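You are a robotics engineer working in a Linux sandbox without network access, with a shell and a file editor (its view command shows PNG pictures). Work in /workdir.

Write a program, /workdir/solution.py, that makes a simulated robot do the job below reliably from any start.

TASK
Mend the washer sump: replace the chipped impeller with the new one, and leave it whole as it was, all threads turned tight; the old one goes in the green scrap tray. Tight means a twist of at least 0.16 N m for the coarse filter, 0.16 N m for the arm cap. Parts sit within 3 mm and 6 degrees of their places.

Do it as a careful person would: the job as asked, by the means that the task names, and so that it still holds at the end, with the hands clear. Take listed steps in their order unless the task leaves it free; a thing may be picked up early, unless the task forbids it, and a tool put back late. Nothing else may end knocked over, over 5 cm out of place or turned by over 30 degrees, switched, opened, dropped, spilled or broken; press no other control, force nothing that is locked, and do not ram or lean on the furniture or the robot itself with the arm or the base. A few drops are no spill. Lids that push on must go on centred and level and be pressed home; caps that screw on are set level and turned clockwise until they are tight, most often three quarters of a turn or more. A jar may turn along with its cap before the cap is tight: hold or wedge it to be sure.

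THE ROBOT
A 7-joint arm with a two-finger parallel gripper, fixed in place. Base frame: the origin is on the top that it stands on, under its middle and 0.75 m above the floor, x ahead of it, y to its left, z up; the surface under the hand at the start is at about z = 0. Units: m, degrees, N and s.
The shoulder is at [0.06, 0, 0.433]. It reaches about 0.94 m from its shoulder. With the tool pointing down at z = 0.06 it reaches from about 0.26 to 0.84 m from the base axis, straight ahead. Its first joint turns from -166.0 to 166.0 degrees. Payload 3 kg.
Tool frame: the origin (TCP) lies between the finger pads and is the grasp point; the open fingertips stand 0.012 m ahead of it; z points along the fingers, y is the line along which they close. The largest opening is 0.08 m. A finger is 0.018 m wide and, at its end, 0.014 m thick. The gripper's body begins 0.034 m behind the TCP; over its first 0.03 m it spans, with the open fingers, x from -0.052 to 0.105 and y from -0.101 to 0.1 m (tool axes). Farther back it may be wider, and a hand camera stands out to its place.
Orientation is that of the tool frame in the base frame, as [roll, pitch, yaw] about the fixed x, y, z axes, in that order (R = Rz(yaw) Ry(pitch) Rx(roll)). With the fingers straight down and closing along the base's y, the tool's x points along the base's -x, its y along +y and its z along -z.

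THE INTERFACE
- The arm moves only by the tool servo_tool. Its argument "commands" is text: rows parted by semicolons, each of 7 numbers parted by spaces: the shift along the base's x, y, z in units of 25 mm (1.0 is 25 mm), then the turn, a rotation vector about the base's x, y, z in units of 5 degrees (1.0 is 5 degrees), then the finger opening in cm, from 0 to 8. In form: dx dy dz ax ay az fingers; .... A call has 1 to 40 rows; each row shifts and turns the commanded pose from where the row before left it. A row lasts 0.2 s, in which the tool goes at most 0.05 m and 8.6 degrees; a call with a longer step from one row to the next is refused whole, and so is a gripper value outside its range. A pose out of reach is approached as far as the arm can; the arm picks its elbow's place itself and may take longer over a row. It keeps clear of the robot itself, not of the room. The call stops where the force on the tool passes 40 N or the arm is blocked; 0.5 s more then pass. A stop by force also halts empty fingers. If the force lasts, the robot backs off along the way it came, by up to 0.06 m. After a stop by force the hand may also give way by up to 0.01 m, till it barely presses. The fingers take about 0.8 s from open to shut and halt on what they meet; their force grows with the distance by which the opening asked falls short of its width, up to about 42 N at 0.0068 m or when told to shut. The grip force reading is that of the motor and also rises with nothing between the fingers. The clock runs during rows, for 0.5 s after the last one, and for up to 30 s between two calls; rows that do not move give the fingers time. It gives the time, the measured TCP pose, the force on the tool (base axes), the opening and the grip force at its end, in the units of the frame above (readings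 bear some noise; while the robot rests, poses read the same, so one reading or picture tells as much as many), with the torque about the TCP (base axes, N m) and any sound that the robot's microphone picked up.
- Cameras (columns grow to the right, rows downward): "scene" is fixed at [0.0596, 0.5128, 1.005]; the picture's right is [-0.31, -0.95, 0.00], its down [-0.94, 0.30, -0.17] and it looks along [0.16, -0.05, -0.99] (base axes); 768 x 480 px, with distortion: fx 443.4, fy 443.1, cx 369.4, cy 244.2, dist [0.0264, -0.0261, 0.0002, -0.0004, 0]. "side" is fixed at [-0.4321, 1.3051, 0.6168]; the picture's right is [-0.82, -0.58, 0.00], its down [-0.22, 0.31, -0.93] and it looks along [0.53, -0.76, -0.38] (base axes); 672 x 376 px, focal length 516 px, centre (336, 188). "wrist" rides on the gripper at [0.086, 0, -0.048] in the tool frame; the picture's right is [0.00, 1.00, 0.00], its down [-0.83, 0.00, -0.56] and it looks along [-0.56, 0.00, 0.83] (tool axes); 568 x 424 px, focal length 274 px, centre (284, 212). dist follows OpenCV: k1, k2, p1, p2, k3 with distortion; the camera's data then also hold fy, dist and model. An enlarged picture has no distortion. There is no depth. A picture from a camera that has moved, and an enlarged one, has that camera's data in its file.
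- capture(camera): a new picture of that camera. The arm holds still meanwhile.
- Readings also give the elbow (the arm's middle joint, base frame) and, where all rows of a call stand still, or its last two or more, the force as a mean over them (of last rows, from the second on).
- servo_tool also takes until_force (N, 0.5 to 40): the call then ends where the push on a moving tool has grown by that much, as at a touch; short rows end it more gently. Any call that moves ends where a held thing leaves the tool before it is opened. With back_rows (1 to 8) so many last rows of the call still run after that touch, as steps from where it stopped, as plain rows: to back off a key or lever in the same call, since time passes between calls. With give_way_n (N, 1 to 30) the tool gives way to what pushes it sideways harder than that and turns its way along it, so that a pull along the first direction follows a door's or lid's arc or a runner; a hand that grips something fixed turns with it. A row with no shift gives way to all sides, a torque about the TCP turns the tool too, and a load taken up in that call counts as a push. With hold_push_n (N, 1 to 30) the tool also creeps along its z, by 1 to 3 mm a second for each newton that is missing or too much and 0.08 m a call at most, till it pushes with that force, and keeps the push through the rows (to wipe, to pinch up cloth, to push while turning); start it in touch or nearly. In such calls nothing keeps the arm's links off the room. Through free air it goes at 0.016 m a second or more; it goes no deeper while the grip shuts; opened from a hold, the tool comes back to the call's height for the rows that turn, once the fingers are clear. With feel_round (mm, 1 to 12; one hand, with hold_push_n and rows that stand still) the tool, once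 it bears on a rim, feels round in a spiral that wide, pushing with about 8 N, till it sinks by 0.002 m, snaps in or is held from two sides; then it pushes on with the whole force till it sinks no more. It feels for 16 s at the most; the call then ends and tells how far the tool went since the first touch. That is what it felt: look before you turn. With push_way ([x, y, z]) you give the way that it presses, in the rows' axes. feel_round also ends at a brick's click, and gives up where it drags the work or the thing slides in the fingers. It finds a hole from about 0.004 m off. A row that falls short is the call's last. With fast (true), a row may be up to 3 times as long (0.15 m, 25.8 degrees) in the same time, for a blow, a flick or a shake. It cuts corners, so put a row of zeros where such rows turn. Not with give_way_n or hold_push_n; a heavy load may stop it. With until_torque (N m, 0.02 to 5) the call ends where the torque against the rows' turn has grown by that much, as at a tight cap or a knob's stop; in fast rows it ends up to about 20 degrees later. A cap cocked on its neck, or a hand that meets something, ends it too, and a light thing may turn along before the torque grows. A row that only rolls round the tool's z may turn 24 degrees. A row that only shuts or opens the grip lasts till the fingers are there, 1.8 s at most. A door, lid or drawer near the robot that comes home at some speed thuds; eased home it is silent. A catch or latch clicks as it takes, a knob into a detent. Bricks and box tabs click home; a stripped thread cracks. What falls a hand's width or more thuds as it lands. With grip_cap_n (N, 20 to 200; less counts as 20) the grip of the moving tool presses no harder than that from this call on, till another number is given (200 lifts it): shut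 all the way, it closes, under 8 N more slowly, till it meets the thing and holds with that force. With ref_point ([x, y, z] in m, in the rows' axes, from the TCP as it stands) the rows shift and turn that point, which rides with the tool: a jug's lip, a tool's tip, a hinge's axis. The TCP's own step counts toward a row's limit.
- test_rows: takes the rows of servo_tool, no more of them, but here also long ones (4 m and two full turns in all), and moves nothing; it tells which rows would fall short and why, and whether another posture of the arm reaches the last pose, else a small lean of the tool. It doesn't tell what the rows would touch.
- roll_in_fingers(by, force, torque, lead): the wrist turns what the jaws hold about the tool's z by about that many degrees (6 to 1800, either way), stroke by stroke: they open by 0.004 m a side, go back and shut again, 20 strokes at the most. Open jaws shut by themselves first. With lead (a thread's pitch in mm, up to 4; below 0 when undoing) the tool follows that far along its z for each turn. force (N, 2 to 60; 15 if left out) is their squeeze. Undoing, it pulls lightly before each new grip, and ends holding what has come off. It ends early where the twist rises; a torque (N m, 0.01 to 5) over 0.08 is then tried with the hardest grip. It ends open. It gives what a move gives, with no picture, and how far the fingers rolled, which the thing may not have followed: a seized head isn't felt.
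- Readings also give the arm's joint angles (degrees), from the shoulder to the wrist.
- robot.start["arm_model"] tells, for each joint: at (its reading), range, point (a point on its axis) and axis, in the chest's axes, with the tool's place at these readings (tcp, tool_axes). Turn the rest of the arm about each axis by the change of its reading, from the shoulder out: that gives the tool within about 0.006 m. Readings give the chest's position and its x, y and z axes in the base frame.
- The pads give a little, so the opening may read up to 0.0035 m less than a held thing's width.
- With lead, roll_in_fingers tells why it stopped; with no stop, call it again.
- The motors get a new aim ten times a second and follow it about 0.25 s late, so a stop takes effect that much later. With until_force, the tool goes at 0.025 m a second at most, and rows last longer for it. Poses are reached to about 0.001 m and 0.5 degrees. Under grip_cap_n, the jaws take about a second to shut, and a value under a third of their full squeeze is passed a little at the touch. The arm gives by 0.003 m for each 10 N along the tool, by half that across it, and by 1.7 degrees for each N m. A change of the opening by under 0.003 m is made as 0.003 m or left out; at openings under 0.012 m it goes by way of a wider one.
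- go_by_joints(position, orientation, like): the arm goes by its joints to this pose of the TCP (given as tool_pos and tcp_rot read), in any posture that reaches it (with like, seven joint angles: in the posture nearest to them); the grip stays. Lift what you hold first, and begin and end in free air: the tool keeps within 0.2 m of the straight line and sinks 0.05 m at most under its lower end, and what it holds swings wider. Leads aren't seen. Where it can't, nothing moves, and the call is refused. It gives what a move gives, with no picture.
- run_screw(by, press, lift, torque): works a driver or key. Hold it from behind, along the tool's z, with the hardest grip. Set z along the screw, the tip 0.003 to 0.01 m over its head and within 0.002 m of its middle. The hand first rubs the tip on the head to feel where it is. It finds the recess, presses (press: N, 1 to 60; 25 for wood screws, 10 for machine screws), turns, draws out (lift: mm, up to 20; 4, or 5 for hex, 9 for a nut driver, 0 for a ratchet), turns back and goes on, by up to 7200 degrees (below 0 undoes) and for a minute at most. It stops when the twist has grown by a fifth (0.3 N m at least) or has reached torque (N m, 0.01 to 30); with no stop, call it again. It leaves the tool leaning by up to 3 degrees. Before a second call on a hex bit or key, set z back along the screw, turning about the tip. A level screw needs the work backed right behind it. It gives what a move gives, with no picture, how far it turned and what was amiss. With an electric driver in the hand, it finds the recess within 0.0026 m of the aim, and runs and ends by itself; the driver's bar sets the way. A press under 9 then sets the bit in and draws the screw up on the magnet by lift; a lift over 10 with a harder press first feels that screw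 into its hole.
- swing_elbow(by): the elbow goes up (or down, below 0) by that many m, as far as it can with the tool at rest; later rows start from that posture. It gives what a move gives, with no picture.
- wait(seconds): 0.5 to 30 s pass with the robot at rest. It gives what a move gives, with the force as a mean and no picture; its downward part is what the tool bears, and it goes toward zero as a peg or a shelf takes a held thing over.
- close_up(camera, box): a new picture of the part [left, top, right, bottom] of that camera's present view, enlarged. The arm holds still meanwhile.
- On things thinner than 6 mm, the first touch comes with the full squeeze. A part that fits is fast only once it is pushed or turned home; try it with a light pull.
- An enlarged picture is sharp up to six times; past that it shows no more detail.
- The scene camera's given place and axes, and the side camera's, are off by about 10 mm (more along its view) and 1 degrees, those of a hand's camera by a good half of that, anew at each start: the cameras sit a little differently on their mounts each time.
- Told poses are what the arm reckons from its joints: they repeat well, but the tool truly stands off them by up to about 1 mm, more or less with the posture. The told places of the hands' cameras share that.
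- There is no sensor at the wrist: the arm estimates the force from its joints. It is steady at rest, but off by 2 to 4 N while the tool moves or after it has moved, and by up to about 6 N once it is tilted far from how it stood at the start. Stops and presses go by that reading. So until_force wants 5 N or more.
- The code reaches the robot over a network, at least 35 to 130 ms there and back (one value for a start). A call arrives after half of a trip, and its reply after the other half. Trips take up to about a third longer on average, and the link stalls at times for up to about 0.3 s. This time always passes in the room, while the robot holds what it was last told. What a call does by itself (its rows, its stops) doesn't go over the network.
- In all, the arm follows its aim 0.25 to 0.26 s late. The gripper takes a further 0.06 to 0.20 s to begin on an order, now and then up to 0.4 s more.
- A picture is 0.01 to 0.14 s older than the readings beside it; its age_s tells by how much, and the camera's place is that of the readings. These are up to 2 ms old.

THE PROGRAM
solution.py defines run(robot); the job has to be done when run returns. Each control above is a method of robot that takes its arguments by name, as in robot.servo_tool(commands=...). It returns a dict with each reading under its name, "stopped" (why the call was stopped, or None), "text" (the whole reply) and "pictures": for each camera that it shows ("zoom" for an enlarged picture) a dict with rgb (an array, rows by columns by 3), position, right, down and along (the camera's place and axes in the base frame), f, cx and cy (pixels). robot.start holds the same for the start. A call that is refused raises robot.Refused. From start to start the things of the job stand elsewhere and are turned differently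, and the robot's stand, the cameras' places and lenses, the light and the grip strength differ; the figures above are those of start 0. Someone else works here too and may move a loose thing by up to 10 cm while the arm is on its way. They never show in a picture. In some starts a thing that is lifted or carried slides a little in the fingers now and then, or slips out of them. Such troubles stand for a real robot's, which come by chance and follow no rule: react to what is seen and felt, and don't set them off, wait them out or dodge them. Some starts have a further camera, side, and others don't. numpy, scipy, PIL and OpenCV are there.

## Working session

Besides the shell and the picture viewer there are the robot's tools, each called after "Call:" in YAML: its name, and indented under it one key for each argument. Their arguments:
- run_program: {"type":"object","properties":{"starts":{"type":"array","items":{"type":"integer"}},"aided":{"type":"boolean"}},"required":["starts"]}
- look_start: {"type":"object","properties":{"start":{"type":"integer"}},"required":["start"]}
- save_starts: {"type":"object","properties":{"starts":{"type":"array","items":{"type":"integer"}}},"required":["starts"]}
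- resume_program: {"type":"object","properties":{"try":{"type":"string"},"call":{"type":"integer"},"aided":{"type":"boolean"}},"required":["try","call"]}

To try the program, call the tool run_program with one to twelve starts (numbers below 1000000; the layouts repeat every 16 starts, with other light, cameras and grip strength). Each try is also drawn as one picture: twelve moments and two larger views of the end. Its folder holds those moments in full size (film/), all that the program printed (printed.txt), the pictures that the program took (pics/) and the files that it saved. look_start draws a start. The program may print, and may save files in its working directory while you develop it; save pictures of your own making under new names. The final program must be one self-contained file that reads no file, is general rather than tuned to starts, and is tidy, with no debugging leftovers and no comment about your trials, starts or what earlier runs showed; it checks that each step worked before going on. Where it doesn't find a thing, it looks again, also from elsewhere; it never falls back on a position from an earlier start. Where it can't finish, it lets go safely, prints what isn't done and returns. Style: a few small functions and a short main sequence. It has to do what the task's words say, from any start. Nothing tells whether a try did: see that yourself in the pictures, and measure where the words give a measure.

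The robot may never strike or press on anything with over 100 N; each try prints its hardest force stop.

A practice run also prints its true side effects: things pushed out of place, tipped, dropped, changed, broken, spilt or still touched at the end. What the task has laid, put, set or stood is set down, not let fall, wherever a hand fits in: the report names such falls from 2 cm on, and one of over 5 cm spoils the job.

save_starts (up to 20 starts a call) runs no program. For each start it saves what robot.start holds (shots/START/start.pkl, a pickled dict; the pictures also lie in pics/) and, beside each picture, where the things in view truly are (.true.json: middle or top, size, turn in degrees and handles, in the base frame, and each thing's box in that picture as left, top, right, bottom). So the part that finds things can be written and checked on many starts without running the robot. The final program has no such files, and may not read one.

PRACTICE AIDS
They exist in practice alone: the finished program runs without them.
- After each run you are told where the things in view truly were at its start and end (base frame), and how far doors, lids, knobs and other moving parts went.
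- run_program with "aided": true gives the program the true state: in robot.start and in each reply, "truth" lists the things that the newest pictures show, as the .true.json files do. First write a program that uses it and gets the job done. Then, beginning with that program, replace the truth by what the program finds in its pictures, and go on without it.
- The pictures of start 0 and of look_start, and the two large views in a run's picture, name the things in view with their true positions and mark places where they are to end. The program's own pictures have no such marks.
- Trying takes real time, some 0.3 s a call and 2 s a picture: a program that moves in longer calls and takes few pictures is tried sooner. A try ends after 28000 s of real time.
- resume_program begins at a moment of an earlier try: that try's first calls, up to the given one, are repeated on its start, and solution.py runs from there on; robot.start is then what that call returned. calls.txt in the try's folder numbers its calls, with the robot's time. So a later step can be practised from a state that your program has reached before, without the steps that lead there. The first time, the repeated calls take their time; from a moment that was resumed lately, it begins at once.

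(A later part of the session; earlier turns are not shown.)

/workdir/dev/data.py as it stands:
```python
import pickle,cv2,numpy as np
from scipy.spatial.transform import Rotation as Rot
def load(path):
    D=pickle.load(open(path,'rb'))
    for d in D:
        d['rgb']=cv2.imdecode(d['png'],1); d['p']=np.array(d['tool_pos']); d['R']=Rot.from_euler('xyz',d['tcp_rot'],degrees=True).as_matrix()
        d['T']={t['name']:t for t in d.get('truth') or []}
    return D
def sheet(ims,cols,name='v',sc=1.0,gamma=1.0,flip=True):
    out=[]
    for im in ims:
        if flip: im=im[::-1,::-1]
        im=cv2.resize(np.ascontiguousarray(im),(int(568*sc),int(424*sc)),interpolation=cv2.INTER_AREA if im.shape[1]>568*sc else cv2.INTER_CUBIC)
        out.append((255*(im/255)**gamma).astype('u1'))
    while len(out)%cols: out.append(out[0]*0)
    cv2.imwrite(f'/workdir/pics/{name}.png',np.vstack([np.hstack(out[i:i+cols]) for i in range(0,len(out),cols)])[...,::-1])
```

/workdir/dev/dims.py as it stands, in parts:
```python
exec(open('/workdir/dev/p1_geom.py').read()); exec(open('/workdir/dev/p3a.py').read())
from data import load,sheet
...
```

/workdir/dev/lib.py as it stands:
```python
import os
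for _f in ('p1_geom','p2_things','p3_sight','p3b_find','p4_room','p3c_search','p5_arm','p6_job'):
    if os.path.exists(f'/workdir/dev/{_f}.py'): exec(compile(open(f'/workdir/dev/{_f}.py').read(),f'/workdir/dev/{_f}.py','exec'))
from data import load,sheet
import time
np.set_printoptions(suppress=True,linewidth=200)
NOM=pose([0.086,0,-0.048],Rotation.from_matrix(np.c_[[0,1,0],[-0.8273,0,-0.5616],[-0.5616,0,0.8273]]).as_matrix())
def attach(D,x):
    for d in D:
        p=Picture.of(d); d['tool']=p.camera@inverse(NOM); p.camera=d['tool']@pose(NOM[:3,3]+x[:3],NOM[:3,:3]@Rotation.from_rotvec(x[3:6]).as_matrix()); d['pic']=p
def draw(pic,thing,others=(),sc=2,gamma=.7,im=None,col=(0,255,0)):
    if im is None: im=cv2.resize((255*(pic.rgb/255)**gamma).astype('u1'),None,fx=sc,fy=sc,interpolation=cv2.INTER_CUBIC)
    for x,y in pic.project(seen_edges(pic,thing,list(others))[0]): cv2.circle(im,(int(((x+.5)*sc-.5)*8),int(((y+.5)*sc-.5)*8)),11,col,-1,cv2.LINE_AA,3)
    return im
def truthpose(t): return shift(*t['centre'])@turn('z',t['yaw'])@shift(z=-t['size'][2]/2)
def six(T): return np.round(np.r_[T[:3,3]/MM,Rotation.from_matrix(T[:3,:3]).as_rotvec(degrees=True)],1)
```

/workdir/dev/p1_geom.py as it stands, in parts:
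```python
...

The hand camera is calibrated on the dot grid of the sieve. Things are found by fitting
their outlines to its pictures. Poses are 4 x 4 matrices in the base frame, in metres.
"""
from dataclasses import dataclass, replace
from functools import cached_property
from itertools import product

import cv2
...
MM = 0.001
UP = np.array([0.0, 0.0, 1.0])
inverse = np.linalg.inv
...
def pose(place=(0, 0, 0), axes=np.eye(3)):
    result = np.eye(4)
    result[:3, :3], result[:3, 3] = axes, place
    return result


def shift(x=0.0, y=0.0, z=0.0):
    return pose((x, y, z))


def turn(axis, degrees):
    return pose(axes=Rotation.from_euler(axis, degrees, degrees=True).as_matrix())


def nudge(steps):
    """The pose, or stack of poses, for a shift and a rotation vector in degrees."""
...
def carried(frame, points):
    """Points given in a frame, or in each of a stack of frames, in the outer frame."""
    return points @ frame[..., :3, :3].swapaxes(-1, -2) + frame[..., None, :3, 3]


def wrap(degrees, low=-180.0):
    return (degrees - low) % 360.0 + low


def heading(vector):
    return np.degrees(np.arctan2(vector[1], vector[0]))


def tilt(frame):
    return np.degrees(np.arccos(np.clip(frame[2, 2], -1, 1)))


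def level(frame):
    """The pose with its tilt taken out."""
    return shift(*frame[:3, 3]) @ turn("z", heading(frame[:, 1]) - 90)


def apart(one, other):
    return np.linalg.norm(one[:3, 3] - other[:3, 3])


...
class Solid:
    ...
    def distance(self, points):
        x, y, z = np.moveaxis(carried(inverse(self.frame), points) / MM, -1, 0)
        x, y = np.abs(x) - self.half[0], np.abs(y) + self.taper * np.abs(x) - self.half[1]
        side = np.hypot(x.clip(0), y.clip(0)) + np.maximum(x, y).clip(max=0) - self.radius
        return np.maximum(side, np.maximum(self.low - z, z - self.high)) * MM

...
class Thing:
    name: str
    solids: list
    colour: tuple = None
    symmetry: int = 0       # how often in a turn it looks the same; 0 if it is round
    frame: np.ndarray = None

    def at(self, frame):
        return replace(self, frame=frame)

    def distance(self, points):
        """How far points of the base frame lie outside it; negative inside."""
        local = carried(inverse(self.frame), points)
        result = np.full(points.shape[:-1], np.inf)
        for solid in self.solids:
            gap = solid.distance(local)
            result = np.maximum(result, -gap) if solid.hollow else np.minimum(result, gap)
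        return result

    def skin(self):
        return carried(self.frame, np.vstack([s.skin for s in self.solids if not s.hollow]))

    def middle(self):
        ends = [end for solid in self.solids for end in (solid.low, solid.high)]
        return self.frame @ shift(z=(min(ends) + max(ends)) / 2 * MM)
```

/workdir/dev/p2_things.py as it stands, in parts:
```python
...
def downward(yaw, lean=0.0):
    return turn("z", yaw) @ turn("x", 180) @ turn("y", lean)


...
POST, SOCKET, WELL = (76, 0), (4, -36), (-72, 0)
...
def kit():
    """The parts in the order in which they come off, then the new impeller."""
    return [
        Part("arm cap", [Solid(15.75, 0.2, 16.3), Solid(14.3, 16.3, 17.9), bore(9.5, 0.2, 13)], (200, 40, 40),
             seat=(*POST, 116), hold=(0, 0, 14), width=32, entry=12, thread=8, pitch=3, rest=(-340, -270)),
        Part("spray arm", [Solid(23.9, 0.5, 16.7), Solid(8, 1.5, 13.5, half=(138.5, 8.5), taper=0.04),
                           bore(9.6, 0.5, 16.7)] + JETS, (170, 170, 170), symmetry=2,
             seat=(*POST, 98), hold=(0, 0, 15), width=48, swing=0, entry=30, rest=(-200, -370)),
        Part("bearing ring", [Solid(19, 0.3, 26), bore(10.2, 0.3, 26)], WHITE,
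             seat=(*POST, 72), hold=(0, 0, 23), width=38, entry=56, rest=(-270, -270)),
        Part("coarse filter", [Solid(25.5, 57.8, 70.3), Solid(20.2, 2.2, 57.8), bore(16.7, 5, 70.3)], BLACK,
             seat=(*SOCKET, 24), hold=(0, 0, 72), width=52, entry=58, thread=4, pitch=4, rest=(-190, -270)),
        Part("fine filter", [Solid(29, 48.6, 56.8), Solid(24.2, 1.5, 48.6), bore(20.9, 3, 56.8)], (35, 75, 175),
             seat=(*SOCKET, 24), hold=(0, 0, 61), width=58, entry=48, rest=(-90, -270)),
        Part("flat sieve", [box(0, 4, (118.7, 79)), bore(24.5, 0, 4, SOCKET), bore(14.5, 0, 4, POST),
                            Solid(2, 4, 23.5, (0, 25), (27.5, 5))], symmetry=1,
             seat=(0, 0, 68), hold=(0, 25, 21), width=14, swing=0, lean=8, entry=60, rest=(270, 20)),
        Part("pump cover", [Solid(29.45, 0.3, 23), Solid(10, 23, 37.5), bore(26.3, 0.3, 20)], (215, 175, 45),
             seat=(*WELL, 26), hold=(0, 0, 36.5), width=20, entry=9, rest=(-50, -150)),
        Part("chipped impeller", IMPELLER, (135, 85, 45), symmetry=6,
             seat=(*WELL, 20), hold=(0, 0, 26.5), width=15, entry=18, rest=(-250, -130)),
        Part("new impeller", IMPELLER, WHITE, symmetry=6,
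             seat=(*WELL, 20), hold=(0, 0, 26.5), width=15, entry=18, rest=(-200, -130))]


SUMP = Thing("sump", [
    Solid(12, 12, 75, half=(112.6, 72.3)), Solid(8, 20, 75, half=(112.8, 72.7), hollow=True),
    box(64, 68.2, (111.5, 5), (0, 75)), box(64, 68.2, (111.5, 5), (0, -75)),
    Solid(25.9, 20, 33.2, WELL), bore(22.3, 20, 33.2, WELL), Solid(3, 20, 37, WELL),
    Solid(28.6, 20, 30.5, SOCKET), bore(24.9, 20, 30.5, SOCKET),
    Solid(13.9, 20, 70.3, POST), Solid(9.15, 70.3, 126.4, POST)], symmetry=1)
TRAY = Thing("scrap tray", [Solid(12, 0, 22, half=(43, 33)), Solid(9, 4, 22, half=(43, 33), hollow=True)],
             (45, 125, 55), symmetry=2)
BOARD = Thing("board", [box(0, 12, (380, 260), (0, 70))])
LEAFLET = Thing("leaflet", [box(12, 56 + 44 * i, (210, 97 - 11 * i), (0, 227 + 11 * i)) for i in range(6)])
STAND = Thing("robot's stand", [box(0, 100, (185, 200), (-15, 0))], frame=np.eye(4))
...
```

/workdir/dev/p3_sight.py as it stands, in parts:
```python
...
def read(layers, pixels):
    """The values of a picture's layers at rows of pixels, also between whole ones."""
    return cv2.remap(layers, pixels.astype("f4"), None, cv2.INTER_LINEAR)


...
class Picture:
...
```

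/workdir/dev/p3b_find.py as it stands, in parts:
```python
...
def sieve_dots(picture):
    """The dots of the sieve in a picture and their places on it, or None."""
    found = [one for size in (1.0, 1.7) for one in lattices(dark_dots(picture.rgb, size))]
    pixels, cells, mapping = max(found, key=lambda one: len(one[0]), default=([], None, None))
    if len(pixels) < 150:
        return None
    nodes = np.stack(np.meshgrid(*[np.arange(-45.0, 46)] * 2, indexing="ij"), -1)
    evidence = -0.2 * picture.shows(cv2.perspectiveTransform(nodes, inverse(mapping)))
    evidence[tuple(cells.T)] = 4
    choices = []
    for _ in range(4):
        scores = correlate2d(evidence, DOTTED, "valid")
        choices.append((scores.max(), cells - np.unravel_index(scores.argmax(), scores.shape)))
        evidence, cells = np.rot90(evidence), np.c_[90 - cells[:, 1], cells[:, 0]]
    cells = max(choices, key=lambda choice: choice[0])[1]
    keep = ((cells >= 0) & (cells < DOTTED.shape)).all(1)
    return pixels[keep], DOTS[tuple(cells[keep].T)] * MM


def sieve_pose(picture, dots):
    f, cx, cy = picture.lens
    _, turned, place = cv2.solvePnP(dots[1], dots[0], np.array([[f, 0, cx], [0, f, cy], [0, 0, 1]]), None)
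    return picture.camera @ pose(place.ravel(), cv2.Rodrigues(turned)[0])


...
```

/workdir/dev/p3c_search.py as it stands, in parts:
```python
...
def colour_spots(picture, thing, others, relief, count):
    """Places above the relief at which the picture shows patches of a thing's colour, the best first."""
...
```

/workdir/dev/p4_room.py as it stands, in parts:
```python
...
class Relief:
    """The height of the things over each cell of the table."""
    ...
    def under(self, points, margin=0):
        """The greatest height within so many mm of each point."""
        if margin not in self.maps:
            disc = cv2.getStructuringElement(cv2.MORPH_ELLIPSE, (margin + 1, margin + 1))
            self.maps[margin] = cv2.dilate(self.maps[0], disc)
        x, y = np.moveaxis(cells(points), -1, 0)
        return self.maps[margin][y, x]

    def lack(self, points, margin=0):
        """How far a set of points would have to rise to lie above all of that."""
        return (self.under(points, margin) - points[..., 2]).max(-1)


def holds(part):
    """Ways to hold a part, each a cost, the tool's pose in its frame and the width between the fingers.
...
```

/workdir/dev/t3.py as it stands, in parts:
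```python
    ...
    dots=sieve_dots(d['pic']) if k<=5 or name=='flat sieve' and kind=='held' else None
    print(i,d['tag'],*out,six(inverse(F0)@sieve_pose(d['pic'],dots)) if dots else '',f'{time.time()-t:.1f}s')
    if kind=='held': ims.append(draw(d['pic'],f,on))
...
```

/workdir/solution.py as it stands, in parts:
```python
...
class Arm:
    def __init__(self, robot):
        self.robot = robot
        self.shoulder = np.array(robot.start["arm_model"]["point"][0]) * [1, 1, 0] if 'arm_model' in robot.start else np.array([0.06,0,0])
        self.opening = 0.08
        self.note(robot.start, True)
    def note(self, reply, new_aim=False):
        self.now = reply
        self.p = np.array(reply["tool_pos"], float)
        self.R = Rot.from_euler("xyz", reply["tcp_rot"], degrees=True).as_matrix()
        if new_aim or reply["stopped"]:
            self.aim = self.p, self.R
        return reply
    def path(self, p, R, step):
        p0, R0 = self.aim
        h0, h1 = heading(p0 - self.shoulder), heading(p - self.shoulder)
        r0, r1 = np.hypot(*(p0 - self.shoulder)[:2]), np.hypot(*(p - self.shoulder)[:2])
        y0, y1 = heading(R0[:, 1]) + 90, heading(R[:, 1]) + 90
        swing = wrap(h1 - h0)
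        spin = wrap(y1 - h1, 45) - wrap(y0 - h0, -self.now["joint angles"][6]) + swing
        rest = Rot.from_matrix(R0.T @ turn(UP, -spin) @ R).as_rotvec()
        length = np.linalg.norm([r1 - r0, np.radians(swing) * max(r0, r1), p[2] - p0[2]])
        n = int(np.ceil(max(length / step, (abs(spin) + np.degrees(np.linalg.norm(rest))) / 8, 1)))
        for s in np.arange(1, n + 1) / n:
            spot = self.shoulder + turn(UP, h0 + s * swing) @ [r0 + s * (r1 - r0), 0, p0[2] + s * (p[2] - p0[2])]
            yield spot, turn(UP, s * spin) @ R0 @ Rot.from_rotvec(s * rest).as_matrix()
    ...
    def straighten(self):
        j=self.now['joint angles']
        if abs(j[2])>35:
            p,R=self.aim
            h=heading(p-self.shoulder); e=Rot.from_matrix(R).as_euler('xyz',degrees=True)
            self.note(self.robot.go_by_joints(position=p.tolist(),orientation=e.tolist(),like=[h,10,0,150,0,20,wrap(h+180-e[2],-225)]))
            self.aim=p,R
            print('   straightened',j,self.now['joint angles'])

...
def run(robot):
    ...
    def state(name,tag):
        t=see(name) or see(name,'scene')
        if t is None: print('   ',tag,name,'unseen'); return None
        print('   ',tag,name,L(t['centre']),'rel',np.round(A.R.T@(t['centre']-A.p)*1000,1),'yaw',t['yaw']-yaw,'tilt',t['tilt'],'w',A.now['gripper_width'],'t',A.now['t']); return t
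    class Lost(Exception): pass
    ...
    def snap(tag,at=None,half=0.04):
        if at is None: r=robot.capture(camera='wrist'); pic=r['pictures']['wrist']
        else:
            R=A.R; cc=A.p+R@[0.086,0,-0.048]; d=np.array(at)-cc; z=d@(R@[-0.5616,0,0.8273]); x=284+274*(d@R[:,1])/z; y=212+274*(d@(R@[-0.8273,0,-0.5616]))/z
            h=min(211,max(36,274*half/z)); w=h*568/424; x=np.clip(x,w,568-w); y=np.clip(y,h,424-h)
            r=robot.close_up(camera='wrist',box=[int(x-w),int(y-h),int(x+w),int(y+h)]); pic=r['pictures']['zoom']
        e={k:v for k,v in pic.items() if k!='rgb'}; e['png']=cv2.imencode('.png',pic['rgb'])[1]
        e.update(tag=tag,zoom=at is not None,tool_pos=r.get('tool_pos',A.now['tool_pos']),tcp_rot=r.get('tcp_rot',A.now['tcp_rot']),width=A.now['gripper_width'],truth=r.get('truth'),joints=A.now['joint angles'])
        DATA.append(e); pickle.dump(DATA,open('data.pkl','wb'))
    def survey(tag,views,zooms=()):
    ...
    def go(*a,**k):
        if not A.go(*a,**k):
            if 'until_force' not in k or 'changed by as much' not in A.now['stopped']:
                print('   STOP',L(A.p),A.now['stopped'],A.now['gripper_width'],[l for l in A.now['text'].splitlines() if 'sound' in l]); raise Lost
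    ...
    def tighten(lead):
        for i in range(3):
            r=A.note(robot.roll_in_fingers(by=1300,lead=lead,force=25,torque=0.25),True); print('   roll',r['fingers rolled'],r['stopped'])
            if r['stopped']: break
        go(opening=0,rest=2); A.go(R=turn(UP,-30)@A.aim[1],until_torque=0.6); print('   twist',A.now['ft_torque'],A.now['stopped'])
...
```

```bash
cd /workdir/dev && cat > p5_arm.py <<'E'


# ---------------------------------------------------------------- the arm

class Trouble(Exception):
    """A step did not work."""


def above(frame, mm):
    return shift(z=mm * MM) @ frame


def efforts(poses, step):
    """How many rows each move from one pose to the next is worth, at so many mm for a row."""
    shifts = np.diff(poses[:, :3, 3], axis=0) * (1, 1, 1.5)
    turns = Rotation.from_matrix(poses[1:, :3, :3] @ poses[:-1, :3, :3].swapaxes(1, 2)).magnitude()
    return np.maximum(np.linalg.norm(shifts, axis=1) / MM / step, np.degrees(turns) / 7.5)


class Arm:
    """Moves the tool on from where it was last measured. A part in the fingers rides along."""

    def __init__(self, robot):
        self.robot = robot
        self.shoulder = np.array(robot.start["arm_model"]["point"][0]) * (1, 1, 0)
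        self.correction = np.eye(4)     # the hand camera's true pose in its told frame
        self.opening = 80               # mm
        self.load = None                # the part in the fingers,
        self.in_hand = None             # and its pose in the tool's frame
        self.note(robot.start)

    def note(self, reply):
        self.tool = pose(reply["tool_pos"], Rotation.from_euler("xyz", reply["tcp_rot"], degrees=True).as_matrix())
        self.joints, self.width, self.stop = reply["joint angles"], reply["gripper_width"] / MM, reply["stopped"] or ""
        if self.load:
            self.load.frame = self.tool @ self.in_hand
            if self.width < 4 or "left the tool" in self.stop:
                part, self.load, part.loose = self.load, None, True
                raise Trouble(f"the {part.name} slipped out of the fingers")

    def hand(self):
        return hand(self.width, self.tool)

    def skin(self, opening):
        """Points on the hand and its load, in the tool's frame."""
        return np.vstack([hand(opening).skin()] + ([self.load.at(self.in_hand).skin()] if self.load else []))

    def roll(self, frame):
        """About what the last joint reads at a pose."""
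        wrist = carried(frame, -0.2 * UP)[0] - self.shoulder
        return wrap(heading(wrist) - heading(frame[:, 1]) + 90, -225)

    def reaches(self, frame):
        wrist = carried(frame, -0.2 * UP)[0] - self.shoulder
        return 0.27 < np.hypot(*wrist[:2]) < 0.72 and -190 < self.roll(frame) < 105

    def rows(self, poses):
        poses = np.array([self.tool, *poses])
        shifts = np.diff(poses[:, :3, 3], axis=0) / 0.025
        turns = Rotation.from_matrix(poses[1:, :3, :3] @ poses[:-1, :3, :3].swapaxes(1, 2)).as_rotvec(degrees=True) / 5
        return [" ".join(f"{x:.4f}" for x in (*row, self.opening / 10)) for row in np.c_[shifts, turns]]

    def follow(self, poses, **options):
        rows = self.rows(poses)
        for first in range(0, len(rows), 40):
            self.note(self.robot.servo_tool(commands=";".join(rows[first:first + 40]), **options))
            if self.stop:
                break
        if not options and (self.stop or apart(self.tool, poses[-1]) > 6 * MM):
            raise Trouble(f"the arm did not arrive ({self.stop})")

    def route(self, goal, shares, spin=0.0):
        """Poses on the way round the shoulder to a goal, with so much of the turn made about the vertical."""
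        here, there = self.tool[:3, 3] - self.shoulder, goal[:3, 3] - self.shoulder
        swing = wrap(heading(there) - heading(here))
        there = turn("z", -swing)[:3, :3] @ there
        rest = Rotation.from_matrix((inverse(turn("z", spin) @ self.tool) @ goal)[:3, :3]).as_rotvec(degrees=True)
        return np.array([pose(self.shoulder + turn("z", share * swing)[:3, :3] @ (here + share * (there - here)),
                              (turn("z", share * spin) @ self.tool @ nudge([0, 0, 0, *share * rest]))[:3, :3])
                         for share in shares])

    def go(self, goal, step=30, **options):
        count = int(efforts(np.array([self.tool, goal]), step)[0]) + 1
        self.follow(self.route(goal, np.linspace(0, 1, count + 1)[1:]), **options)

    def travel(self, goal, relief, opening=None):
        """Go to a pose, or as near above it as there is room, passing over what is on the way."""
        swing = wrap(heading(goal[:3, 3] - self.shoulder) - heading(self.tool[:3, 3] - self.shoulder))
        spin = swing + wrap(self.roll(self.tool), self.joints[6] - 180) - self.roll(goal)
        shares = np.linspace(0, 1, 90)
        poses = self.route(goal, shares, spin)
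        clear = poses[:, 2, 3] + relief.lack(carried(poses, self.skin(opening or self.width)), 20) + 15 * MM
        clear = clear if self.load else clear.clip(min=0.1)
        run = shares * (np.hypot(*(goal - self.tool)[:2, 3]) + np.radians(abs(spin)) * 0.05)
        poses[:, 2, 3] = np.maximum(poses[:, 2, 3], (clear - 1.5 * np.abs(run - run[:, None])).max(1))
        if apart(poses[0], self.tool) > 2 * MM:
            self.go(poses[0])
        self.opening = opening or self.opening
        effort = np.r_[0, efforts(poses, 32).cumsum()]
        marks = np.interp(np.linspace(0, effort[-1], int(effort[-1]) + 2)[1:], effort, shares)
        path = self.route(goal, marks, spin)
        path[:, 2, 3] = np.interp(marks, shares, poses[:, 2, 3])
        self.follow([*path, path[-1], path[-1]])

    def lower(self, goal, force, beyond=0):
        """Go down to a pose, and so many mm beyond, or till it touches. Gives the mm by which it stays above."""
        drop = (self.tool[2, 3] - goal[2, 3]) / MM
        heights = [*np.arange(drop, 8, -4), *np.arange(min(drop, 8), -beyond, -2), -beyond]
        self.follow([above(goal, height) for height in heights], until_force=force)
        return (self.tool[2, 3] - goal[2, 3]) / MM

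    def fingers(self, opening):
        self.opening = opening
        self.follow([self.tool] * 2)

    def release(self, spare=18):
        self.load = None
        self.fingers(min(self.width + spare, 80))

    def screw(self, degrees, pitch, **options):
        """Roll what is between the fingers by up to so many degrees. Gives how far they rolled."""
        rolled, self.stop = 0, ""
        while abs(degrees - rolled) > 20 and not self.stop:
            reply = self.robot.roll_in_fingers(by=degrees - rolled, lead=np.sign(degrees) * pitch, force=25, **options)
            self.note(reply)
            rolled += reply["fingers rolled"]
            if abs(reply["fingers rolled"]) < 6:
                break
        return rolled

    def straighten(self):
        """Bring the elbow back over the line from the shoulder to the hand, if it has wandered."""
        if abs(self.joints[2]) > 35:
            like = [heading(self.tool[:3, 3] - self.shoulder), 10, 0, 150, 0, 20, self.roll(self.tool)]
            angles = Rotation.from_matrix(self.tool[:3, :3]).as_euler("xyz", degrees=True)
            self.note(self.robot.go_by_joints(position=self.tool[:3, 3].tolist(), orientation=angles.tolist(),
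                                              like=np.array(like).tolist()))

    def look(self, camera="wrist"):
        picture = Picture.of(self.robot.capture(camera=camera)["pictures"][camera])
        return replace(picture, camera=picture.camera @ self.correction) if camera == "wrist" else picture
E
cat > p6_job.py <<'E'


# ---------------------------------------------------------------- knowing where things are

CALIBRATION_VIEWS = [shift(0, v, z) @ downward(yaw, lean) for v, z, yaw, lean in (
    (-0.02, 0.31, -90, 0), (-0.02, 0.2, -130, 0), (-0.02, 0.2, -45, 0), (-0.08, 0.2, -90, 20))]


class Bench:
    """The arm and all that is known of the things round it."""

    def __init__(self, robot):
        self.arm, self.parts = Arm(robot), kit()
        self.sump, self.tray = SUMP.at(None), TRAY.at(None)
        self.cap, _, _, _, self.fine, self.sieve, *_ = self.parts
        self.seated = self.parts[:-1]
        self.site = None                # the sump's pose at the start

    def things(self, but=None):
        fixed = [STAND, BOARD.at(self.site), LEAFLET.at(self.site)]
        return [thing for thing in (*fixed, self.sump, self.tray, *self.parts)
                if thing.frame is not None and thing is not but and not thing.loose]

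    def others(self, thing):
        return self.things(thing) + [self.arm.hand()]

    def relief(self, but=None):
        return Relief(self.things(but), self.site[2, 3])

    def seat(self, part):
        return self.sump.frame @ shift(*np.multiply(part.seat, MM))

    def height_on_seat(self, part):
        """By how many mm a part stands above its seat; infinite if it isn't upright over it."""
        offset = inverse(self.seat(part)) @ part.frame
        turned = abs(wrap(heading(offset[:, 0]))) if part is self.sieve else 0
        return offset[2, 3] / MM if np.hypot(*offset[:2, 3]) < 2.5 * MM and max(tilt(offset), turned) < 4 else np.inf

    def look_from(self, tool):
        self.arm.travel(tool, self.relief(), 80)
        if tool[2, 3] > 0.19:
            self.arm.straighten()
        return self.arm.look()

    def view(self, place, height, swing=-90):
        """A tool pose from which the hand camera sees a place well."""
        views = [shift(*place + height * UP) @ downward(heading(self.site[:, 0]) + swing + more)
                 @ shift(x=max(0.0, 0.62 * height - 0.056)) for more in (0, 30, -30, 60, -60, 90, -90, 180)]
        return next(filter(self.arm.reaches, views), views[0])

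    def set_site(self, frame):
        self.site = self.sump.frame = level(frame)
        for part in self.seated:
            part.frame = self.seat(part)

    def sump_guesses(self, picture):
        """Poses of the sump from patches of red and blue that lie as far apart as its cap and its filter."""
        parts = self.cap, self.fine
        reds, blues = (colour_spots(picture, part, [], Relief([], (part.seat[2] + part.hold[2] / 2 - 10) * MM), 5)
                       for part in parts)
        between = np.subtract(POST, SOCKET) * MM
        pairs = sorted(product(enumerate(reds), enumerate(blues)), key=lambda pair: pair[0][0] + pair[1][0])
        return [shift(*red[:2]) @ turn("z", heading(red - blue) - heading(between)) @ shift(-POST[0] * MM)
                for (_, red), (_, blue) in pairs if abs(np.hypot(*(red - blue)[:2]) - np.hypot(*between)) < 0.02][:2]

    def calibrate(self):
        """Find the hand camera's true pose, and the sump's, from several pictures of the sieve."""
        views = []
        for view in CALIBRATION_VIEWS:
            picture = self.look_from(self.site @ view)
            dots = sieve_dots(picture)
            if dots is None:
                return False
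            views.append((picture, dots))
            self.set_site(shift(*sieve_pose(picture, dots)[:2, 3]) @ pose(axes=sieve_pose(picture, dots)[:3, :3]))
        correction, sieve, misfit = calibrate(views)
        if misfit < 0.6:
            self.arm.correction = correction
            self.set_site(above(sieve, -self.sieve.seat[2]))
        return misfit < 0.6

    def find_sump(self):
        start = self.arm.tool
        for swing in (0, 35, -35, 70, -70):
            self.arm.go(shift(*self.arm.shoulder) @ turn("z", swing) @ shift(*-self.arm.shoulder) @ start)
            for camera in ("scene", "wrist"):
                for guess in self.sump_guesses(self.arm.look(camera)):
                    self.set_site(guess)
                    if self.calibrate():
                        return True
                    self.arm.travel(start, self.relief())

    def sump_seen(self, picture):
        """The sump's pose by the dots of the sieve while that is on it, else by its own edges; or None."""
        if self.sieve in self.seated:
            dots = sieve_dots(picture)
            return dots and level(sieve_pose(picture, dots) @ inverse(self.sieve.frame) @ self.sump.frame)
        quality, sump = fit(picture, self.sump, self.others(self.sump), (8, 8, 0, 0, 0, 3))
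        return sump.frame if quality > GOOD_FIT else None

    def survey(self):
        """Look at the sump from above and bring its pose, and that of the parts on it, up to date."""
        for height, swing in ((0.2, -90), (0.3, -60), (0.2, -90), (0.26, -120)):
            picture = self.look_from(self.sump.frame @ shift(0, -0.02, height) @ downward(swing))
            frame = self.sump_seen(picture)
            if frame is not None:
                frame[2, 3] = self.site[2, 3]
                change, far = frame @ inverse(self.sump.frame), apart(frame, self.sump.frame) > 0.02
                for thing in (self.sump, *self.seated):
                    thing.frame = change @ thing.frame
                if not far:
                    return picture
        raise Trouble("the sump was not seen")

    def measure(self, picture, thing, spread, about=None):
        """A thing's pose near its supposed one, or None if the picture doesn't show it there."""
        if thing.name == self.sieve.name:
            dots = sieve_dots(picture)
            return dots and sieve_pose(picture, dots)
        others = [other for other in self.others(None) if other.name != thing.name]
        quality, found = fit(picture, thing, others, spread, about)
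        return found.frame if quality > GOOD_FIT else None

    def seek(self, picture, thing, supposed):
        """A thing's pose anywhere in a picture, or None."""
        if thing is self.sieve:
            return self.measure(picture, thing, None)
        if supposed is not None and not thing.loose:
            leaning = 4 * (tilt(supposed) > 1)
            frame = self.measure(picture, thing, (6, 6, 2 + leaning, leaning, leaning, 4 * (thing.symmetry > 0)))
            if frame is not None and apart(frame, supposed) < 6 * MM:
                return frame
        likely = [frame for frame in (supposed, isinstance(thing, Part) and self.seat(thing)) if np.ndim(frame)]
        quality, found = search(picture, thing, self.others(thing), self.relief(thing), likely)
        if quality < GOOD_FIT:
            return None
        if tilt(found.frame) > 6:
            return found.frame
        return self.measure(picture, found.at(level(found.frame)), (3, 3, 3, 0, 0, 3 * (thing.symmetry > 0)))

    def vantages(self, thing):
        """Pictures of the place where a thing was last, then of the whole bench."""
        places = [(-0.17, -0.09), (-0.2, -0.3), (0.05, -0.2), (-0.3, 0.05), (0.25, 0), (0, 0.03), (-0.42, -0.25)]
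        views = [self.view(carried(self.site, np.array([u, v, 0]))[0], 0.26) for u, v in places]
        if thing.frame is not None:
            views = [self.view(thing.frame[:3, 3] * (1, 1, 0), 0.24, swing) for swing in (-90, 30)] + views
        for view in filter(self.arm.reaches, views):
            yield self.look_from(view)
        yield self.arm.look("scene")

    def locate(self, thing):
        """Find a thing from close above it, looking from further off and elsewhere if need be."""
        supposed, vantages, looks = None if thing.loose else thing.frame, self.vantages(thing), 0
        while True:
            if supposed is None or looks == 3:
                supposed, looks, picture = None, 0, next(vantages, None)
                if picture is None:
                    raise Trouble(f"the {thing.name} was not found")
            else:
                place, looks = thing.at(supposed).middle()[:3, 3], looks + 1
                picture = self.look_from(self.view(place, *thing.seen_from))
            found = self.seek(picture, thing, supposed)
            if looks and found is not None and apart(thing.at(found).middle(), shift(*place)) < 0.02:
                thing.frame, thing.loose = found, False
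                return True
            supposed, thing.loose = found, True

    def look_at_load(self):
        """Measure how the part lies in the fingers."""
        arm, part, picture = self.arm, self.arm.load, self.arm.look()
        spin = 3 * (part.symmetry > 0)
        frame = self.measure(picture, part, (7, 1.5, 7, 0.5, 5, spin), arm.tool)
        if frame is not None and part is not self.sieve and tilt(inverse(part.frame) @ frame) < 2.5:
            frame = self.measure(picture, part.at(pose(frame[:3, 3], part.frame[:3, :3])), (2, 1, 2, 0, 0, spin), arm.tool)
        if frame is not None and apart(frame, part.frame) < 0.02:
            part.frame, arm.in_hand = frame, inverse(arm.tool) @ frame
            return True


# ---------------------------------------------------------------- taking and setting down

SPARE = 18      # mm by which the open fingers are wider than what they take
MAX_LEAN = 45


def choose_hold(bench, part):
    """The best hold on a loose part that the arm reaches and for which there is room."""
    arm, relief = bench.arm, bench.relief(part)
    skins, choices = {}, []
    for cost, grip, width in holds(part):
        tool = part.frame @ grip
        leaning = 180 - tilt(tool)
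        if leaning <= MAX_LEAN and abs(tool[2, 1]) < 0.6 and arm.reaches(tool):
            skin = carried(tool, skins.setdefault(width, None) if width in skins else skins.setdefault(
                width, hand(min(width + SPARE, 80)).skin()))
            if relief.lack(skin, 2) < 0:
                yaw = abs(wrap(heading(tool[:, 1]) + 90 - heading(bench.site[:, 0]) - part.swing))
                choices.append((cost + 0.1 * leaning + 0.03 * yaw + 8 * (relief.lack(skin, 12) > 0), grip, width))
    for _, grip, width in sorted(choices, key=lambda choice: choice[0]):
        if hand(width + 4, part.frame @ grip).distance(part.skin()).min() > 0:
            return grip, width
    raise Trouble(f"there is no room to take the {part.name}")


def take(bench, part):
    """Close the fingers on a part that has just been seen, and undo its thread if it is on one."""
    arm, height = bench.arm, bench.height_on_seat(part)
    if height < part.thread + 3:
        yaw = heading((inverse(bench.sump.frame) @ part.frame)[:, 0]) if part.symmetry else 0
        part.frame = above(bench.seat(part), max(height, 0)) @ turn("z", yaw)
        grip, width = turn("z", -nearest_like(part, yaw)) @ part.grip(), part.width
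    else:
        grip, width = choose_hold(bench, part)
    opening = min(width + SPARE, 80)
    arm.travel(part.frame @ grip, bench.relief(), opening)
    if arm.lower(part.frame @ grip, 12) > 3:
        raise Trouble(f"the fingers met something on the way to the {part.name}")
    if part in bench.seated:
        bench.seated.remove(part)
    arm.fingers(0)
    if abs(arm.width - width) > 5:
        arm.fingers(opening)
        raise Trouble(f"the fingers did not close on the {part.name}")
    if height < part.thread - 1.5:
        arm.screw(-360 * part.thread / part.pitch - 720, part.pitch)
        if "come off" not in arm.stop:
            arm.fingers(opening)
            raise Trouble(f"the {part.name} did not come off its thread")
    arm.load, arm.in_hand = part, inverse(grip)
    arm.go(above(arm.tool, 10), step=6, until_force=20)
    if arm.stop:
        arm.release()
        raise Trouble(f"the {part.name} is stuck")


def nearest_like(part, yaw):
    """The nearest turn about its axis after which a part looks as before."""
    return round(yaw * part.symmetry / 360) * 360 / part.symmetry if part.symmetry else yaw


def standing(bench, part, places, room):
    """Tool poses that set the held part on level ground at these places, as upright as it can be,
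    with so many mm free round it and with room for the hand."""
    arm, relief = bench.arm, bench.relief(part)
    fingers, body = hand(min(arm.width + SPARE, 80)).skin(), part.at(arm.in_hand).skin()

    def badness(lean):
        gap = np.subtract(*(carried(downward(0, lean), points)[:, 2].min() for points in (body, fingers)))
        return tilt(downward(0, lean) @ arm.in_hand) + 3 * max(gap / MM, 0)

    lean = min(range(-MAX_LEAN, MAX_LEAN + 1), key=badness)
    for place, more in product(places, (0, 30, -30, 60, -60, 90, -90, 135, 180)):
        tool = downward(heading(bench.site[:, 0]) + part.swing + more, lean)
        tool = shift(*place - part.at(tool @ arm.in_hand).middle()[:3, 3]) @ tool
        points, hand_points = carried(tool, body), carried(tool, fingers)
        ground = relief.under(0.8 * points + 0.2 * place).min()
        if arm.reaches(tool) and relief.under(points, room).max() < ground + MM:
            rise = ground - min(points[:, 2].min(), hand_points[:, 2].min())
            if relief.lack(hand_points, 6) < rise + 0.1 * MM:
                yield shift(z=rise) @ tool


def set_down(bench, part, tool):
    arm = bench.arm
    arm.travel(tool, bench.relief(part))
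    before = arm.in_hand
    bench.look_at_load()
    tool = shift(z=(tool @ before)[2, 3] - (tool @ arm.in_hand)[2, 3]) @ tool
    if arm.lower(tool, 7, beyond=10) > 6 or not arm.stop:
        return False
    part.loose = tilt(part.frame) > 5
    part.frame = part.frame if part.loose else level(part.frame)
    arm.release()
    return True


def park(bench, part):
    """Set the held part down at its resting place, or at the nearest free one."""
    grid = np.array(list(product(range(-380, 301, 10), range(-380, 61, 10))))
    grid = grid[np.argsort(np.linalg.norm(grid - part.rest, axis=1))]
    places = carried(bench.site, np.c_[grid, 0 * grid[:, 0]] * MM)
    for _ in range(3):
        tools = chain(standing(bench, part, places[:150], 30), standing(bench, part, places, 16))
        tool = next(tools, None)
        if tool is None:
            break
        if set_down(bench, part, tool):
            return
        places = places[np.linalg.norm((places - part.middle()[:3, 3])[:, :2], axis=1) > 0.09]
    raise Trouble(f"there is no place for the {part.name}")


def let_go(bench):
    """Set down whatever is held, and rise."""
    arm = bench.arm
    with suppress(Trouble):
        if arm.load:
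            park(bench, arm.load)
    with suppress(Trouble):
        if arm.load:
            arm.lower(shift(z=-arm.tool[2, 3]) @ arm.tool, 7)
            arm.load.loose = True
            arm.release()
    with suppress(Trouble):
        arm.go(above(arm.tool, max(0.18 - arm.tool[2, 3], 0) / MM))


# ---------------------------------------------------------------- fitting

OFFSETS = [(0, 0), (0, 0)] + [(reach * np.cos(angle), reach * np.sin(angle))
                              for reach in (1.2, 2.2) for angle in np.arange(5) * 0.8 * np.pi + reach]


def insert(bench, part):
    """Lower the held part onto its seat, or onto the start of its thread, and open the fingers."""
    arm, seat = bench.arm, bench.seat(part)
    yaw = heading((inverse(seat) @ seat @ part.grip())[:, 1]) - heading(inverse(arm.in_hand)[:, 1])
    seat = seat @ turn("z", nearest_like(part, wrap(yaw)))
    arm.travel(above(seat, part.entry) @ inverse(arm.in_hand), bench.relief(part))
    for attempt, offset in enumerate(OFFSETS):
        if attempt in (0, 1, 7) and not bench.look_at_load():
            raise Trouble(f"the {part.name} was not seen in the fingers")
        tool = shift(*np.multiply(offset, MM)) @ seat @ inverse(arm.in_hand)
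        arm.go(above(tool, part.entry + 4), step=20)
        arm.lower(above(tool, max(part.entry - 6, part.thread + 2)), 12)
        if not arm.stop:
            arm.lower(above(tool, part.thread), 12, beyond=6)
        if (arm.tool[2, 3] - tool[2, 3]) / MM < part.thread + 2.2:
            arm.release()
            return
        arm.go(above(arm.tool, part.entry + 6 - (arm.tool[2, 3] - tool[2, 3]) / MM), step=20)
    raise Trouble(f"the {part.name} did not go in")


def tighten(bench, part):
    """Screw down a part that stands on its thread until the twist rises, then give it a firm last turn."""
    arm, opening = bench.arm, min(part.width + SPARE, 80)
    height = np.clip((part.frame[2, 3] - bench.seat(part)[2, 3]) / MM, 0, part.thread)
    tool = above(bench.seat(part), height + 0.5) @ part.grip()
    if apart(arm.tool, tool) > 0.01:
        arm.travel(tool, bench.relief(), opening)
        arm.lower(tool, 12)
    arm.go(tool)
    rolled = arm.screw(360 * height / part.pitch + 330, part.pitch, torque=0.25)
    risen = "rose to the torque" in arm.stop
    arm.fingers(opening)
    if not risen or height - rolled * part.pitch / 360 > 2:
        raise Trouble(f"the {part.name} did not screw down")
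    if arm.joints[6] > 60:
        arm.go(arm.tool @ turn("z", -50))
    arm.fingers(0)
    arm.go(arm.tool @ turn("z", 30), until_torque=0.6)
    arm.fingers(opening)
    part.frame = bench.seat(part)


def is_seated(bench, part):
    """Whether a part is seen on its seat, from above the sump or else from close by."""
    frame = bench.measure(bench.survey(), part, (3, 3, 4, 0, 0, {2: 12, 6: 30}.get(part.symmetry, 0)))
    if frame is None or not abs(bench.height_on_seat(part.at(frame))) < 2.2:
        bench.locate(part)
    else:
        part.frame = frame
    return abs(bench.height_on_seat(part)) < 2.2


# ---------------------------------------------------------------- the steps of the job

def pick_up(bench, part):
    if part in bench.seated:
        is_seated(bench, part)
    else:
        bench.locate(part)
    take(bench, part)


def take_off(bench, part):
    pick_up(bench, part)
    park(bench, part)
    return True


def scrap(bench, part):
    bench.locate(bench.tray)
    pick_up(bench, part)
    tool = next(standing(bench, part, [bench.tray.frame[:3, 3]], 4), None)
    if tool is None or not set_down(bench, part, tool):
        raise Trouble(f"the {part.name} could not be set in the tray")
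    bench.locate(part)
    return True


def put_on(bench, part):
    bench.locate(part)
    if bench.height_on_seat(part) > part.thread + 2.2:
        upright = tilt(part.frame) < 6
        take(bench, part)
        if not upright or tilt(bench.arm.in_hand @ part.grip()) > 12:
            park(bench, part)
            return False
        insert(bench, part)
    if part.thread:
        tighten(bench, part)
    if is_seated(bench, part):
        bench.seated.append(part)
        return True


def persist(bench, step, *things):
    """Try a step until it reports success, letting go safely after each mishap."""
    for _ in range(8):
        try:
            if step(bench, *things):
                return True
        except (Trouble, bench.arm.robot.Refused) as trouble:
            print("Trying again:", trouble)
            let_go(bench)
    return False


def run(robot):
    bench = Bench(robot)
    *covering, old, new = bench.parts
    steps = [("find the sump", Bench.find_sump)]
    steps += [(f"find the {thing.name}", Bench.locate, thing) for thing in (bench.tray, new)]
    steps += [(f"take off the {part.name}", take_off, part) for part in covering]
    steps += [(f"put the {old.name} in the tray", scrap, old)]
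    steps += [(f"fit the {part.name}", put_on, part) for part in (new, *reversed(covering))]
    while steps and persist(bench, *steps[0][1:]):
        steps.pop(0)
    let_go(bench)
    print("Not done: " + "; ".join(step[0] for step in steps) if steps else "The sump is mended.")
E
python3 - <<'E'
s=open('p1_geom.py').read()
s=s.replace('''from dataclasses import dataclass, replace
from functools import cached_property
from itertools import product
''','''from contextlib import suppress
from dataclasses import dataclass, replace
from functools import cached_property
from itertools import chain, product
''')
s=s.replace('''    frame: np.ndarray = None

''','''    seen_from: tuple = (0.09, -90)      # height and swing of the tool for a close look
    frame: np.ndarray = None
    loose: bool = False     # it may have come to lie anyhow since it was last seen

''')
open('p1_geom.py','w').write(s)
s=open('p2_things.py').read()
s=s.replace("(170, 170, 170), symmetry=2,","(170, 170, 170), symmetry=2, seen_from=(0.13, 0),")
s=s.replace("(27.5, 5))], symmetry=1,","(27.5, 5))], symmetry=1, seen_from=(0.16, 0),")
s=s.replace("(45, 125, 55), symmetry=2)","(45, 125, 55), symmetry=2, seen_from=(0.14, -90))")
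open('p2_things.py','w').write(s)
s=open('p6_job.py').read()
s=s.replace('''            skin = carried(tool, skins.setdefault(width, None) if width in skins else skins.setdefault(
                width, hand(min(width + SPARE, 80)).skin()))
''','''            skin = carried(tool, hand_skin(min(width + SPARE, 80)))
''').replace("    skins, choices = {}, []\n","    choices = []\n").replace("hand(min(arm.width + SPARE, 80)).skin()","hand_skin(min(arm.width + SPARE, 80))")
open('p6_job.py','w').write(s)
s=open('p5_arm.py').read()
s=s.replace("[hand(opening).skin()]","[hand_skin(opening)]")
open('p5_arm.py','w').write(s)
s=open('p2_things.py').read()
s+='''

@cache
def hand_skin(opening):
    return hand(opening).skin()
'''
open('p2_things.py','w').write(s)
s=open('p1_geom.py').read()
s=s.replace("import cached_property","import cache, cached_property")
open('p1_geom.py','w').write(s)
E
cat > probe.py <<'E'


# ================================================================ development probe
import pickle, time, traceback, builtins
_LOG = open('log.txt', 'w'); _DATA = open('data.pkl', 'wb'); _S = {'t': 0, 'n': 0, 'bench': None, 'depth': 0, 'truth': {}, 'pic': -1}
def log(*a): builtins.print('%6.1f c%-3d' % (_S['t'], _S['n']), '  ' * _S['depth'], *a, file=_LOG, flush=True)
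def print(*a): log('PRINT', *a); builtins.print('%.0f' % _S['t'], *a)
def _six(T):
    if T is None or not np.ndim(T): return str(T)
    b = _S['bench']; T = inverse(b.site) @ T if b and b.site is not None else T
    return '(%.1f %.1f %.1f y%.1f t%.1f)' % (*T[:3, 3] / MM, heading(T[:, 1]) - 90, tilt(T))
def _fmt(x):
    if isinstance(x, Thing): return x.name + _six(x.frame)
    if isinstance(x, np.ndarray) and x.shape == (4, 4): return _six(x)
    if isinstance(x, (float, np.floating)): return '%.2f' % x
    if isinstance(x, (tuple, list)): return '[' + ' '.join(map(_fmt, x[:6])) + ']'
    if isinstance(x, (Bench, Arm, Relief, Picture)): return ''
    return str(x)[:60].replace('\n', '')
def _trace(owner, name, before=True, args=True):
    f = owner[name] if isinstance(owner, dict) else getattr(owner, name)
    def g(*a, **k):
        what = name + ' ' + (' '.join(filter(None, map(_fmt, a))) if args is True else ' '.join(_fmt(a[i]) for i in args)); t = time.process_time()
        if before: log('>', what); _S['depth'] += 1
        try: r = f(*a, **k)
        finally: _S['depth'] -= before
        t = time.process_time() - t
        log('<' if before else '=', name if before else what, '->', _fmt(r), '[%.1fs]' % t if t > 1 else '', _S['bench'].arm.stop[:50] if name in ('lower', 'screw') else '')
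        return r
    owner.__setitem__(name, g) if isinstance(owner, dict) else setattr(owner, name, g)
for _n in ('take_off', 'scrap', 'put_on', 'insert', 'tighten', 'park', 'let_go', 'is_seated', 'take'): _trace(globals(), _n)
for _n in ('choose_hold', 'set_down'): _trace(globals(), _n, False)
for _n in ('fit', 'search'): _trace(globals(), _n, False, (1,))
_trace(globals(), 'sieve_pose', False, ()); _trace(globals(), 'calibrate', False, ())
_trace(Bench, 'locate'); _trace(Bench, 'sump_guesses', False); _trace(Arm, 'lower', False); _trace(Arm, 'screw', False)
_search = search
def search(picture, thing, *a, **k):
    global fit
    keep, fit = fit, _fit
    try: return _search(picture, thing, *a, **k)
    finally: fit = keep
_fit = [c.cell_contents for c in fit.__closure__ if callable(c.cell_contents)][0]
_lal = Bench.look_at_load
def _look_at_load(self):
    before = self.arm.in_hand; r = _lal(self); d = self.arm.in_hand @ inverse(before)
    log('in hand', r, np.round((self.arm.in_hand - before)[:3, 3] / MM, 1), np.round(Rotation.from_matrix(d[:3, :3]).as_rotvec(degrees=True), 1)); return r
Bench.look_at_load = _look_at_load
_init = Bench.__init__
def _binit(self, robot): _S['bench'] = self; _init(self, robot)
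Bench.__init__ = _binit
class _Robot:
    def __init__(self, robot): self.r, self.start, self.Refused = robot, robot.start, robot.Refused
    def __getattr__(self, name):
        def call(**k):
            k = _hook(self, name, k)
            r = getattr(self.r, name)(**k); _S['n'] += 1; _S['t'] = r.get('t', _S['t']); b = _S['bench']
            sound = [l for l in r['text'].splitlines() if 'sound' in l and 'none' not in l]
            if sound: log('SOUND', sound)
            if r['stopped'] and not ('until_force' in k and 'changed by as much' in r['stopped']) or name == 'go_by_joints': log('STOP', name, r['stopped'], r.get('joint angles'))
            if name == 'capture':
                _S['pic'] += 1; pic = r['pictures'][k['camera']]; e = {a: v for a, v in pic.items() if a != 'rgb'}
                e.update(png=cv2.imencode('.png', pic['rgb'])[1], cam=k['camera'], tool=b.arm.tool, width=b.arm.width, corr=b.arm.correction, site=b.site, truth=r.get('truth'), seated=[p.name for p in b.seated],
                         frames={t.name: (t.frame, t.loose) for t in (b.sump, b.tray, *b.parts)}, load=b.arm.load and b.arm.load.name, t=_S['t'])
                pickle.dump(e, _DATA); _DATA.flush(); log('PIC', _S['pic'], k['camera'], _six(b.arm.tool), b.arm.joints)
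                for t in r.get('truth') or []:
                    c = np.array(t.get('centre', t.get('top'))); old = _S['truth'].get(t['name']); _S['truth'][t['name']] = c, t['yaw']
                    if b.site is not None and (old is None or np.abs(old[0] - c).max() > .0015 or abs(wrap(old[1] - t['yaw'])) > 1.5):
                        log('   truth', t['name'], np.round(carried(inverse(b.site), c)[0] / MM, 1), 'yaw %.0f' % wrap(t['yaw'] - heading(b.site[:, 0])), 'tilt', t.get('tilt'))
            return r
        return call
def _hook(robot, name, k): return k
_run = run
def run(robot):
    try: _run(_Robot(robot))
    except Exception: log(traceback.format_exc()); raise
    finally: log('cpu', time.process_time())
E
cat > build.py <<'E'
import sys
parts=['p1_geom','p2_things','p3_sight','p3b_find','p4_room','p3c_search','p5_arm','p6_job']
if 'final' not in sys.argv: parts+=['probe']+[a for a in sys.argv[1:]]
open('/workdir/solution.py','w').write(''.join(open(f'/workdir/dev/{p}.py').read() for p in parts))
E
cat > t4.py <<'E'
from lib import *
import pickle
class R: pass
for s in range(16):
    r=R(); r.start=pickle.load(open(f'/workdir/shots/{s}/start.pkl','rb')); b=Bench(r); t=time.time()
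    print(s,[[six(g)[[0,1,5]].tolist() for g in b.sump_guesses(Picture.of(r.start['pictures'][c]))] for c in ('scene','wrist')],round(time.time()-t,1))
E
python3 build.py && python3 t4.py
```

```text
0 [[], []] 0.2
1 [[[314.2, 236.8, -73.3], [385.1, 106.0, 130.2]], [[500.0, -105.1, -50.8]]] 0.2
2 [[], [[374.7, -77.9, 41.1]]] 0.2
3 [[[459.1, 47.6, -128.3]], [[426.7, -111.7, 95.0], [454.0, 32.0, -116.6]]] 0.2
4 [[[446.3, 27.3, -110.2]], [[452.7, 35.9, -109.0]]] 0.2
5 [[[288.5, 353.5, -75.1]], [[312.0, 340.1, -71.6]]] 0.2
6 [[], []] 0.2
7 [[[475.7, 23.7, -132.8]], [[450.0, 32.0, -116.6], [680.0, 420.0, -90.0]]] 0.2
8 [[], [[450.0, 32.0, -116.6], [620.0, 413.8, -1.4]]] 0.2
9 [[], [[405.7, -103.7, 85.2], [698.0, 226.3, 150.3]]] 0.2
10 [[], [[663.5, 320.1, 71.2], [668.8, 289.1, 99.7]]] 0.2
11 [[], [[419.5, -111.9, 86.6], [697.2, 482.9, -34.3]]] 0.2
12 [[[452.8, 14.5, -119.0]], []] 0.2
13 [[[483.7, 27.7, -132.8]], [[477.7, -105.5, 139.4]]] 0.2
14 [[[294.6, 342.0, -76.8]], []] 0.2
15 [[], [[455.9, 8.6, -58.2]]] 0.2
```

```bash
cd /workdir/dev && cat > t5.py <<'E'
from lib import *
import pickle,json
class R: pass
ims=[]
for s in range(16):
    r=R(); r.start=pickle.load(open(f'/workdir/shots/{s}/start.pkl','rb')); b=Bench(r)
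    T={t['name']:t for t in json.load(open(f'/workdir/shots/{s}/pics/000_scene.true.json'))['things']}
    p=Picture.of(r.start['pictures']['scene']); out=[]
    for part in (b.cap,b.fine):
        l,t,rr,bb=T[part.name]['box']; c=p.rgb[t:bb,l:rr].reshape(-1,3).astype(float); k=(c[:,0]-c[:,1]) if part is b.cap else c[:,2]-c[:,0]
        col=c[np.argsort(-k)[:len(c)//8]].mean(0).round()
        sp=colour_spots(p,part,[],Relief([],(part.seat[2]+part.hold[2]/2-10)*MM),12)
        d=np.linalg.norm(sp[:,:2]-T[part.name]['centre'][:2],axis=1); out.append((col,d.argmin(),round(d.min()*1000)))
    print(s,out)
    l,t,rr,bb=T['fine filter']['box']; x,y=(l+rr)//2,(t+bb)//2; im=cv2.getRectSubPix(p.rgb,(160,120),(x,y)); ims.append(im)
sheet(ims,4,sc=.7,flip=False)
E
python3 t5.py
```

```text
0 [(array([186.,  53.,  57.]), np.int64(0), 16), (array([25., 42., 79.]), np.int64(2), 13)]
1 [(array([143.,  24.,  20.]), np.int64(0), 17), (array([14., 25., 51.]), np.int64(0), 16)]
2 [(array([97., 21., 21.]), np.int64(3), 4), (array([28., 38., 63.]), np.int64(4), 31)]
3 [(array([154.,  38.,  36.]), np.int64(4), 24), (array([16., 37., 81.]), np.int64(0), 43)]
4 [(array([185.,  50.,  54.]), np.int64(0), 9), (array([15., 30., 74.]), np.int64(1), 34)]
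5 [(array([199.,  52.,  49.]), np.int64(0), 15), (array([15., 35., 77.]), np.int64(0), 36)]
6 [(array([101.,  15.,  13.]), np.int64(2), 20), (array([24., 27., 40.]), np.int64(9), 51)]
7 [(array([219.,  60.,  55.]), np.int64(1), 7), (array([24., 49., 99.]), np.int64(0), 24)]
8 [(array([176.,  44.,  42.]), np.int64(0), 14), (array([22., 37., 74.]), np.int64(0), 10)]
9 [(array([104.,  23.,  21.]), np.int64(0), 18), (array([ 6., 16., 38.]), np.int64(0), 64)]
10 [(array([112.,  19.,  16.]), np.int64(3), 9), (array([21., 26., 42.]), np.int64(3), 76)]
11 [(array([169.,  35.,  33.]), np.int64(0), 4), (array([12., 24., 56.]), np.int64(0), 34)]
12 [(array([176.,  37.,  33.]), np.int64(0), 17), (array([14., 28., 63.]), np.int64(0), 23)]
13 [(array([158.,  43.,  44.]), np.int64(0), 16), (array([15., 31., 70.]), np.int64(0), 31)]
14 [(array([193.,  53.,  47.]), np.int64(0), 9), (array([20., 36., 67.]), np.int64(0), 32)]
15 [(array([152.,  30.,  30.]), np.int64(0), 16), (array([13., 24., 52.]), np.int64(0), 13)]
```

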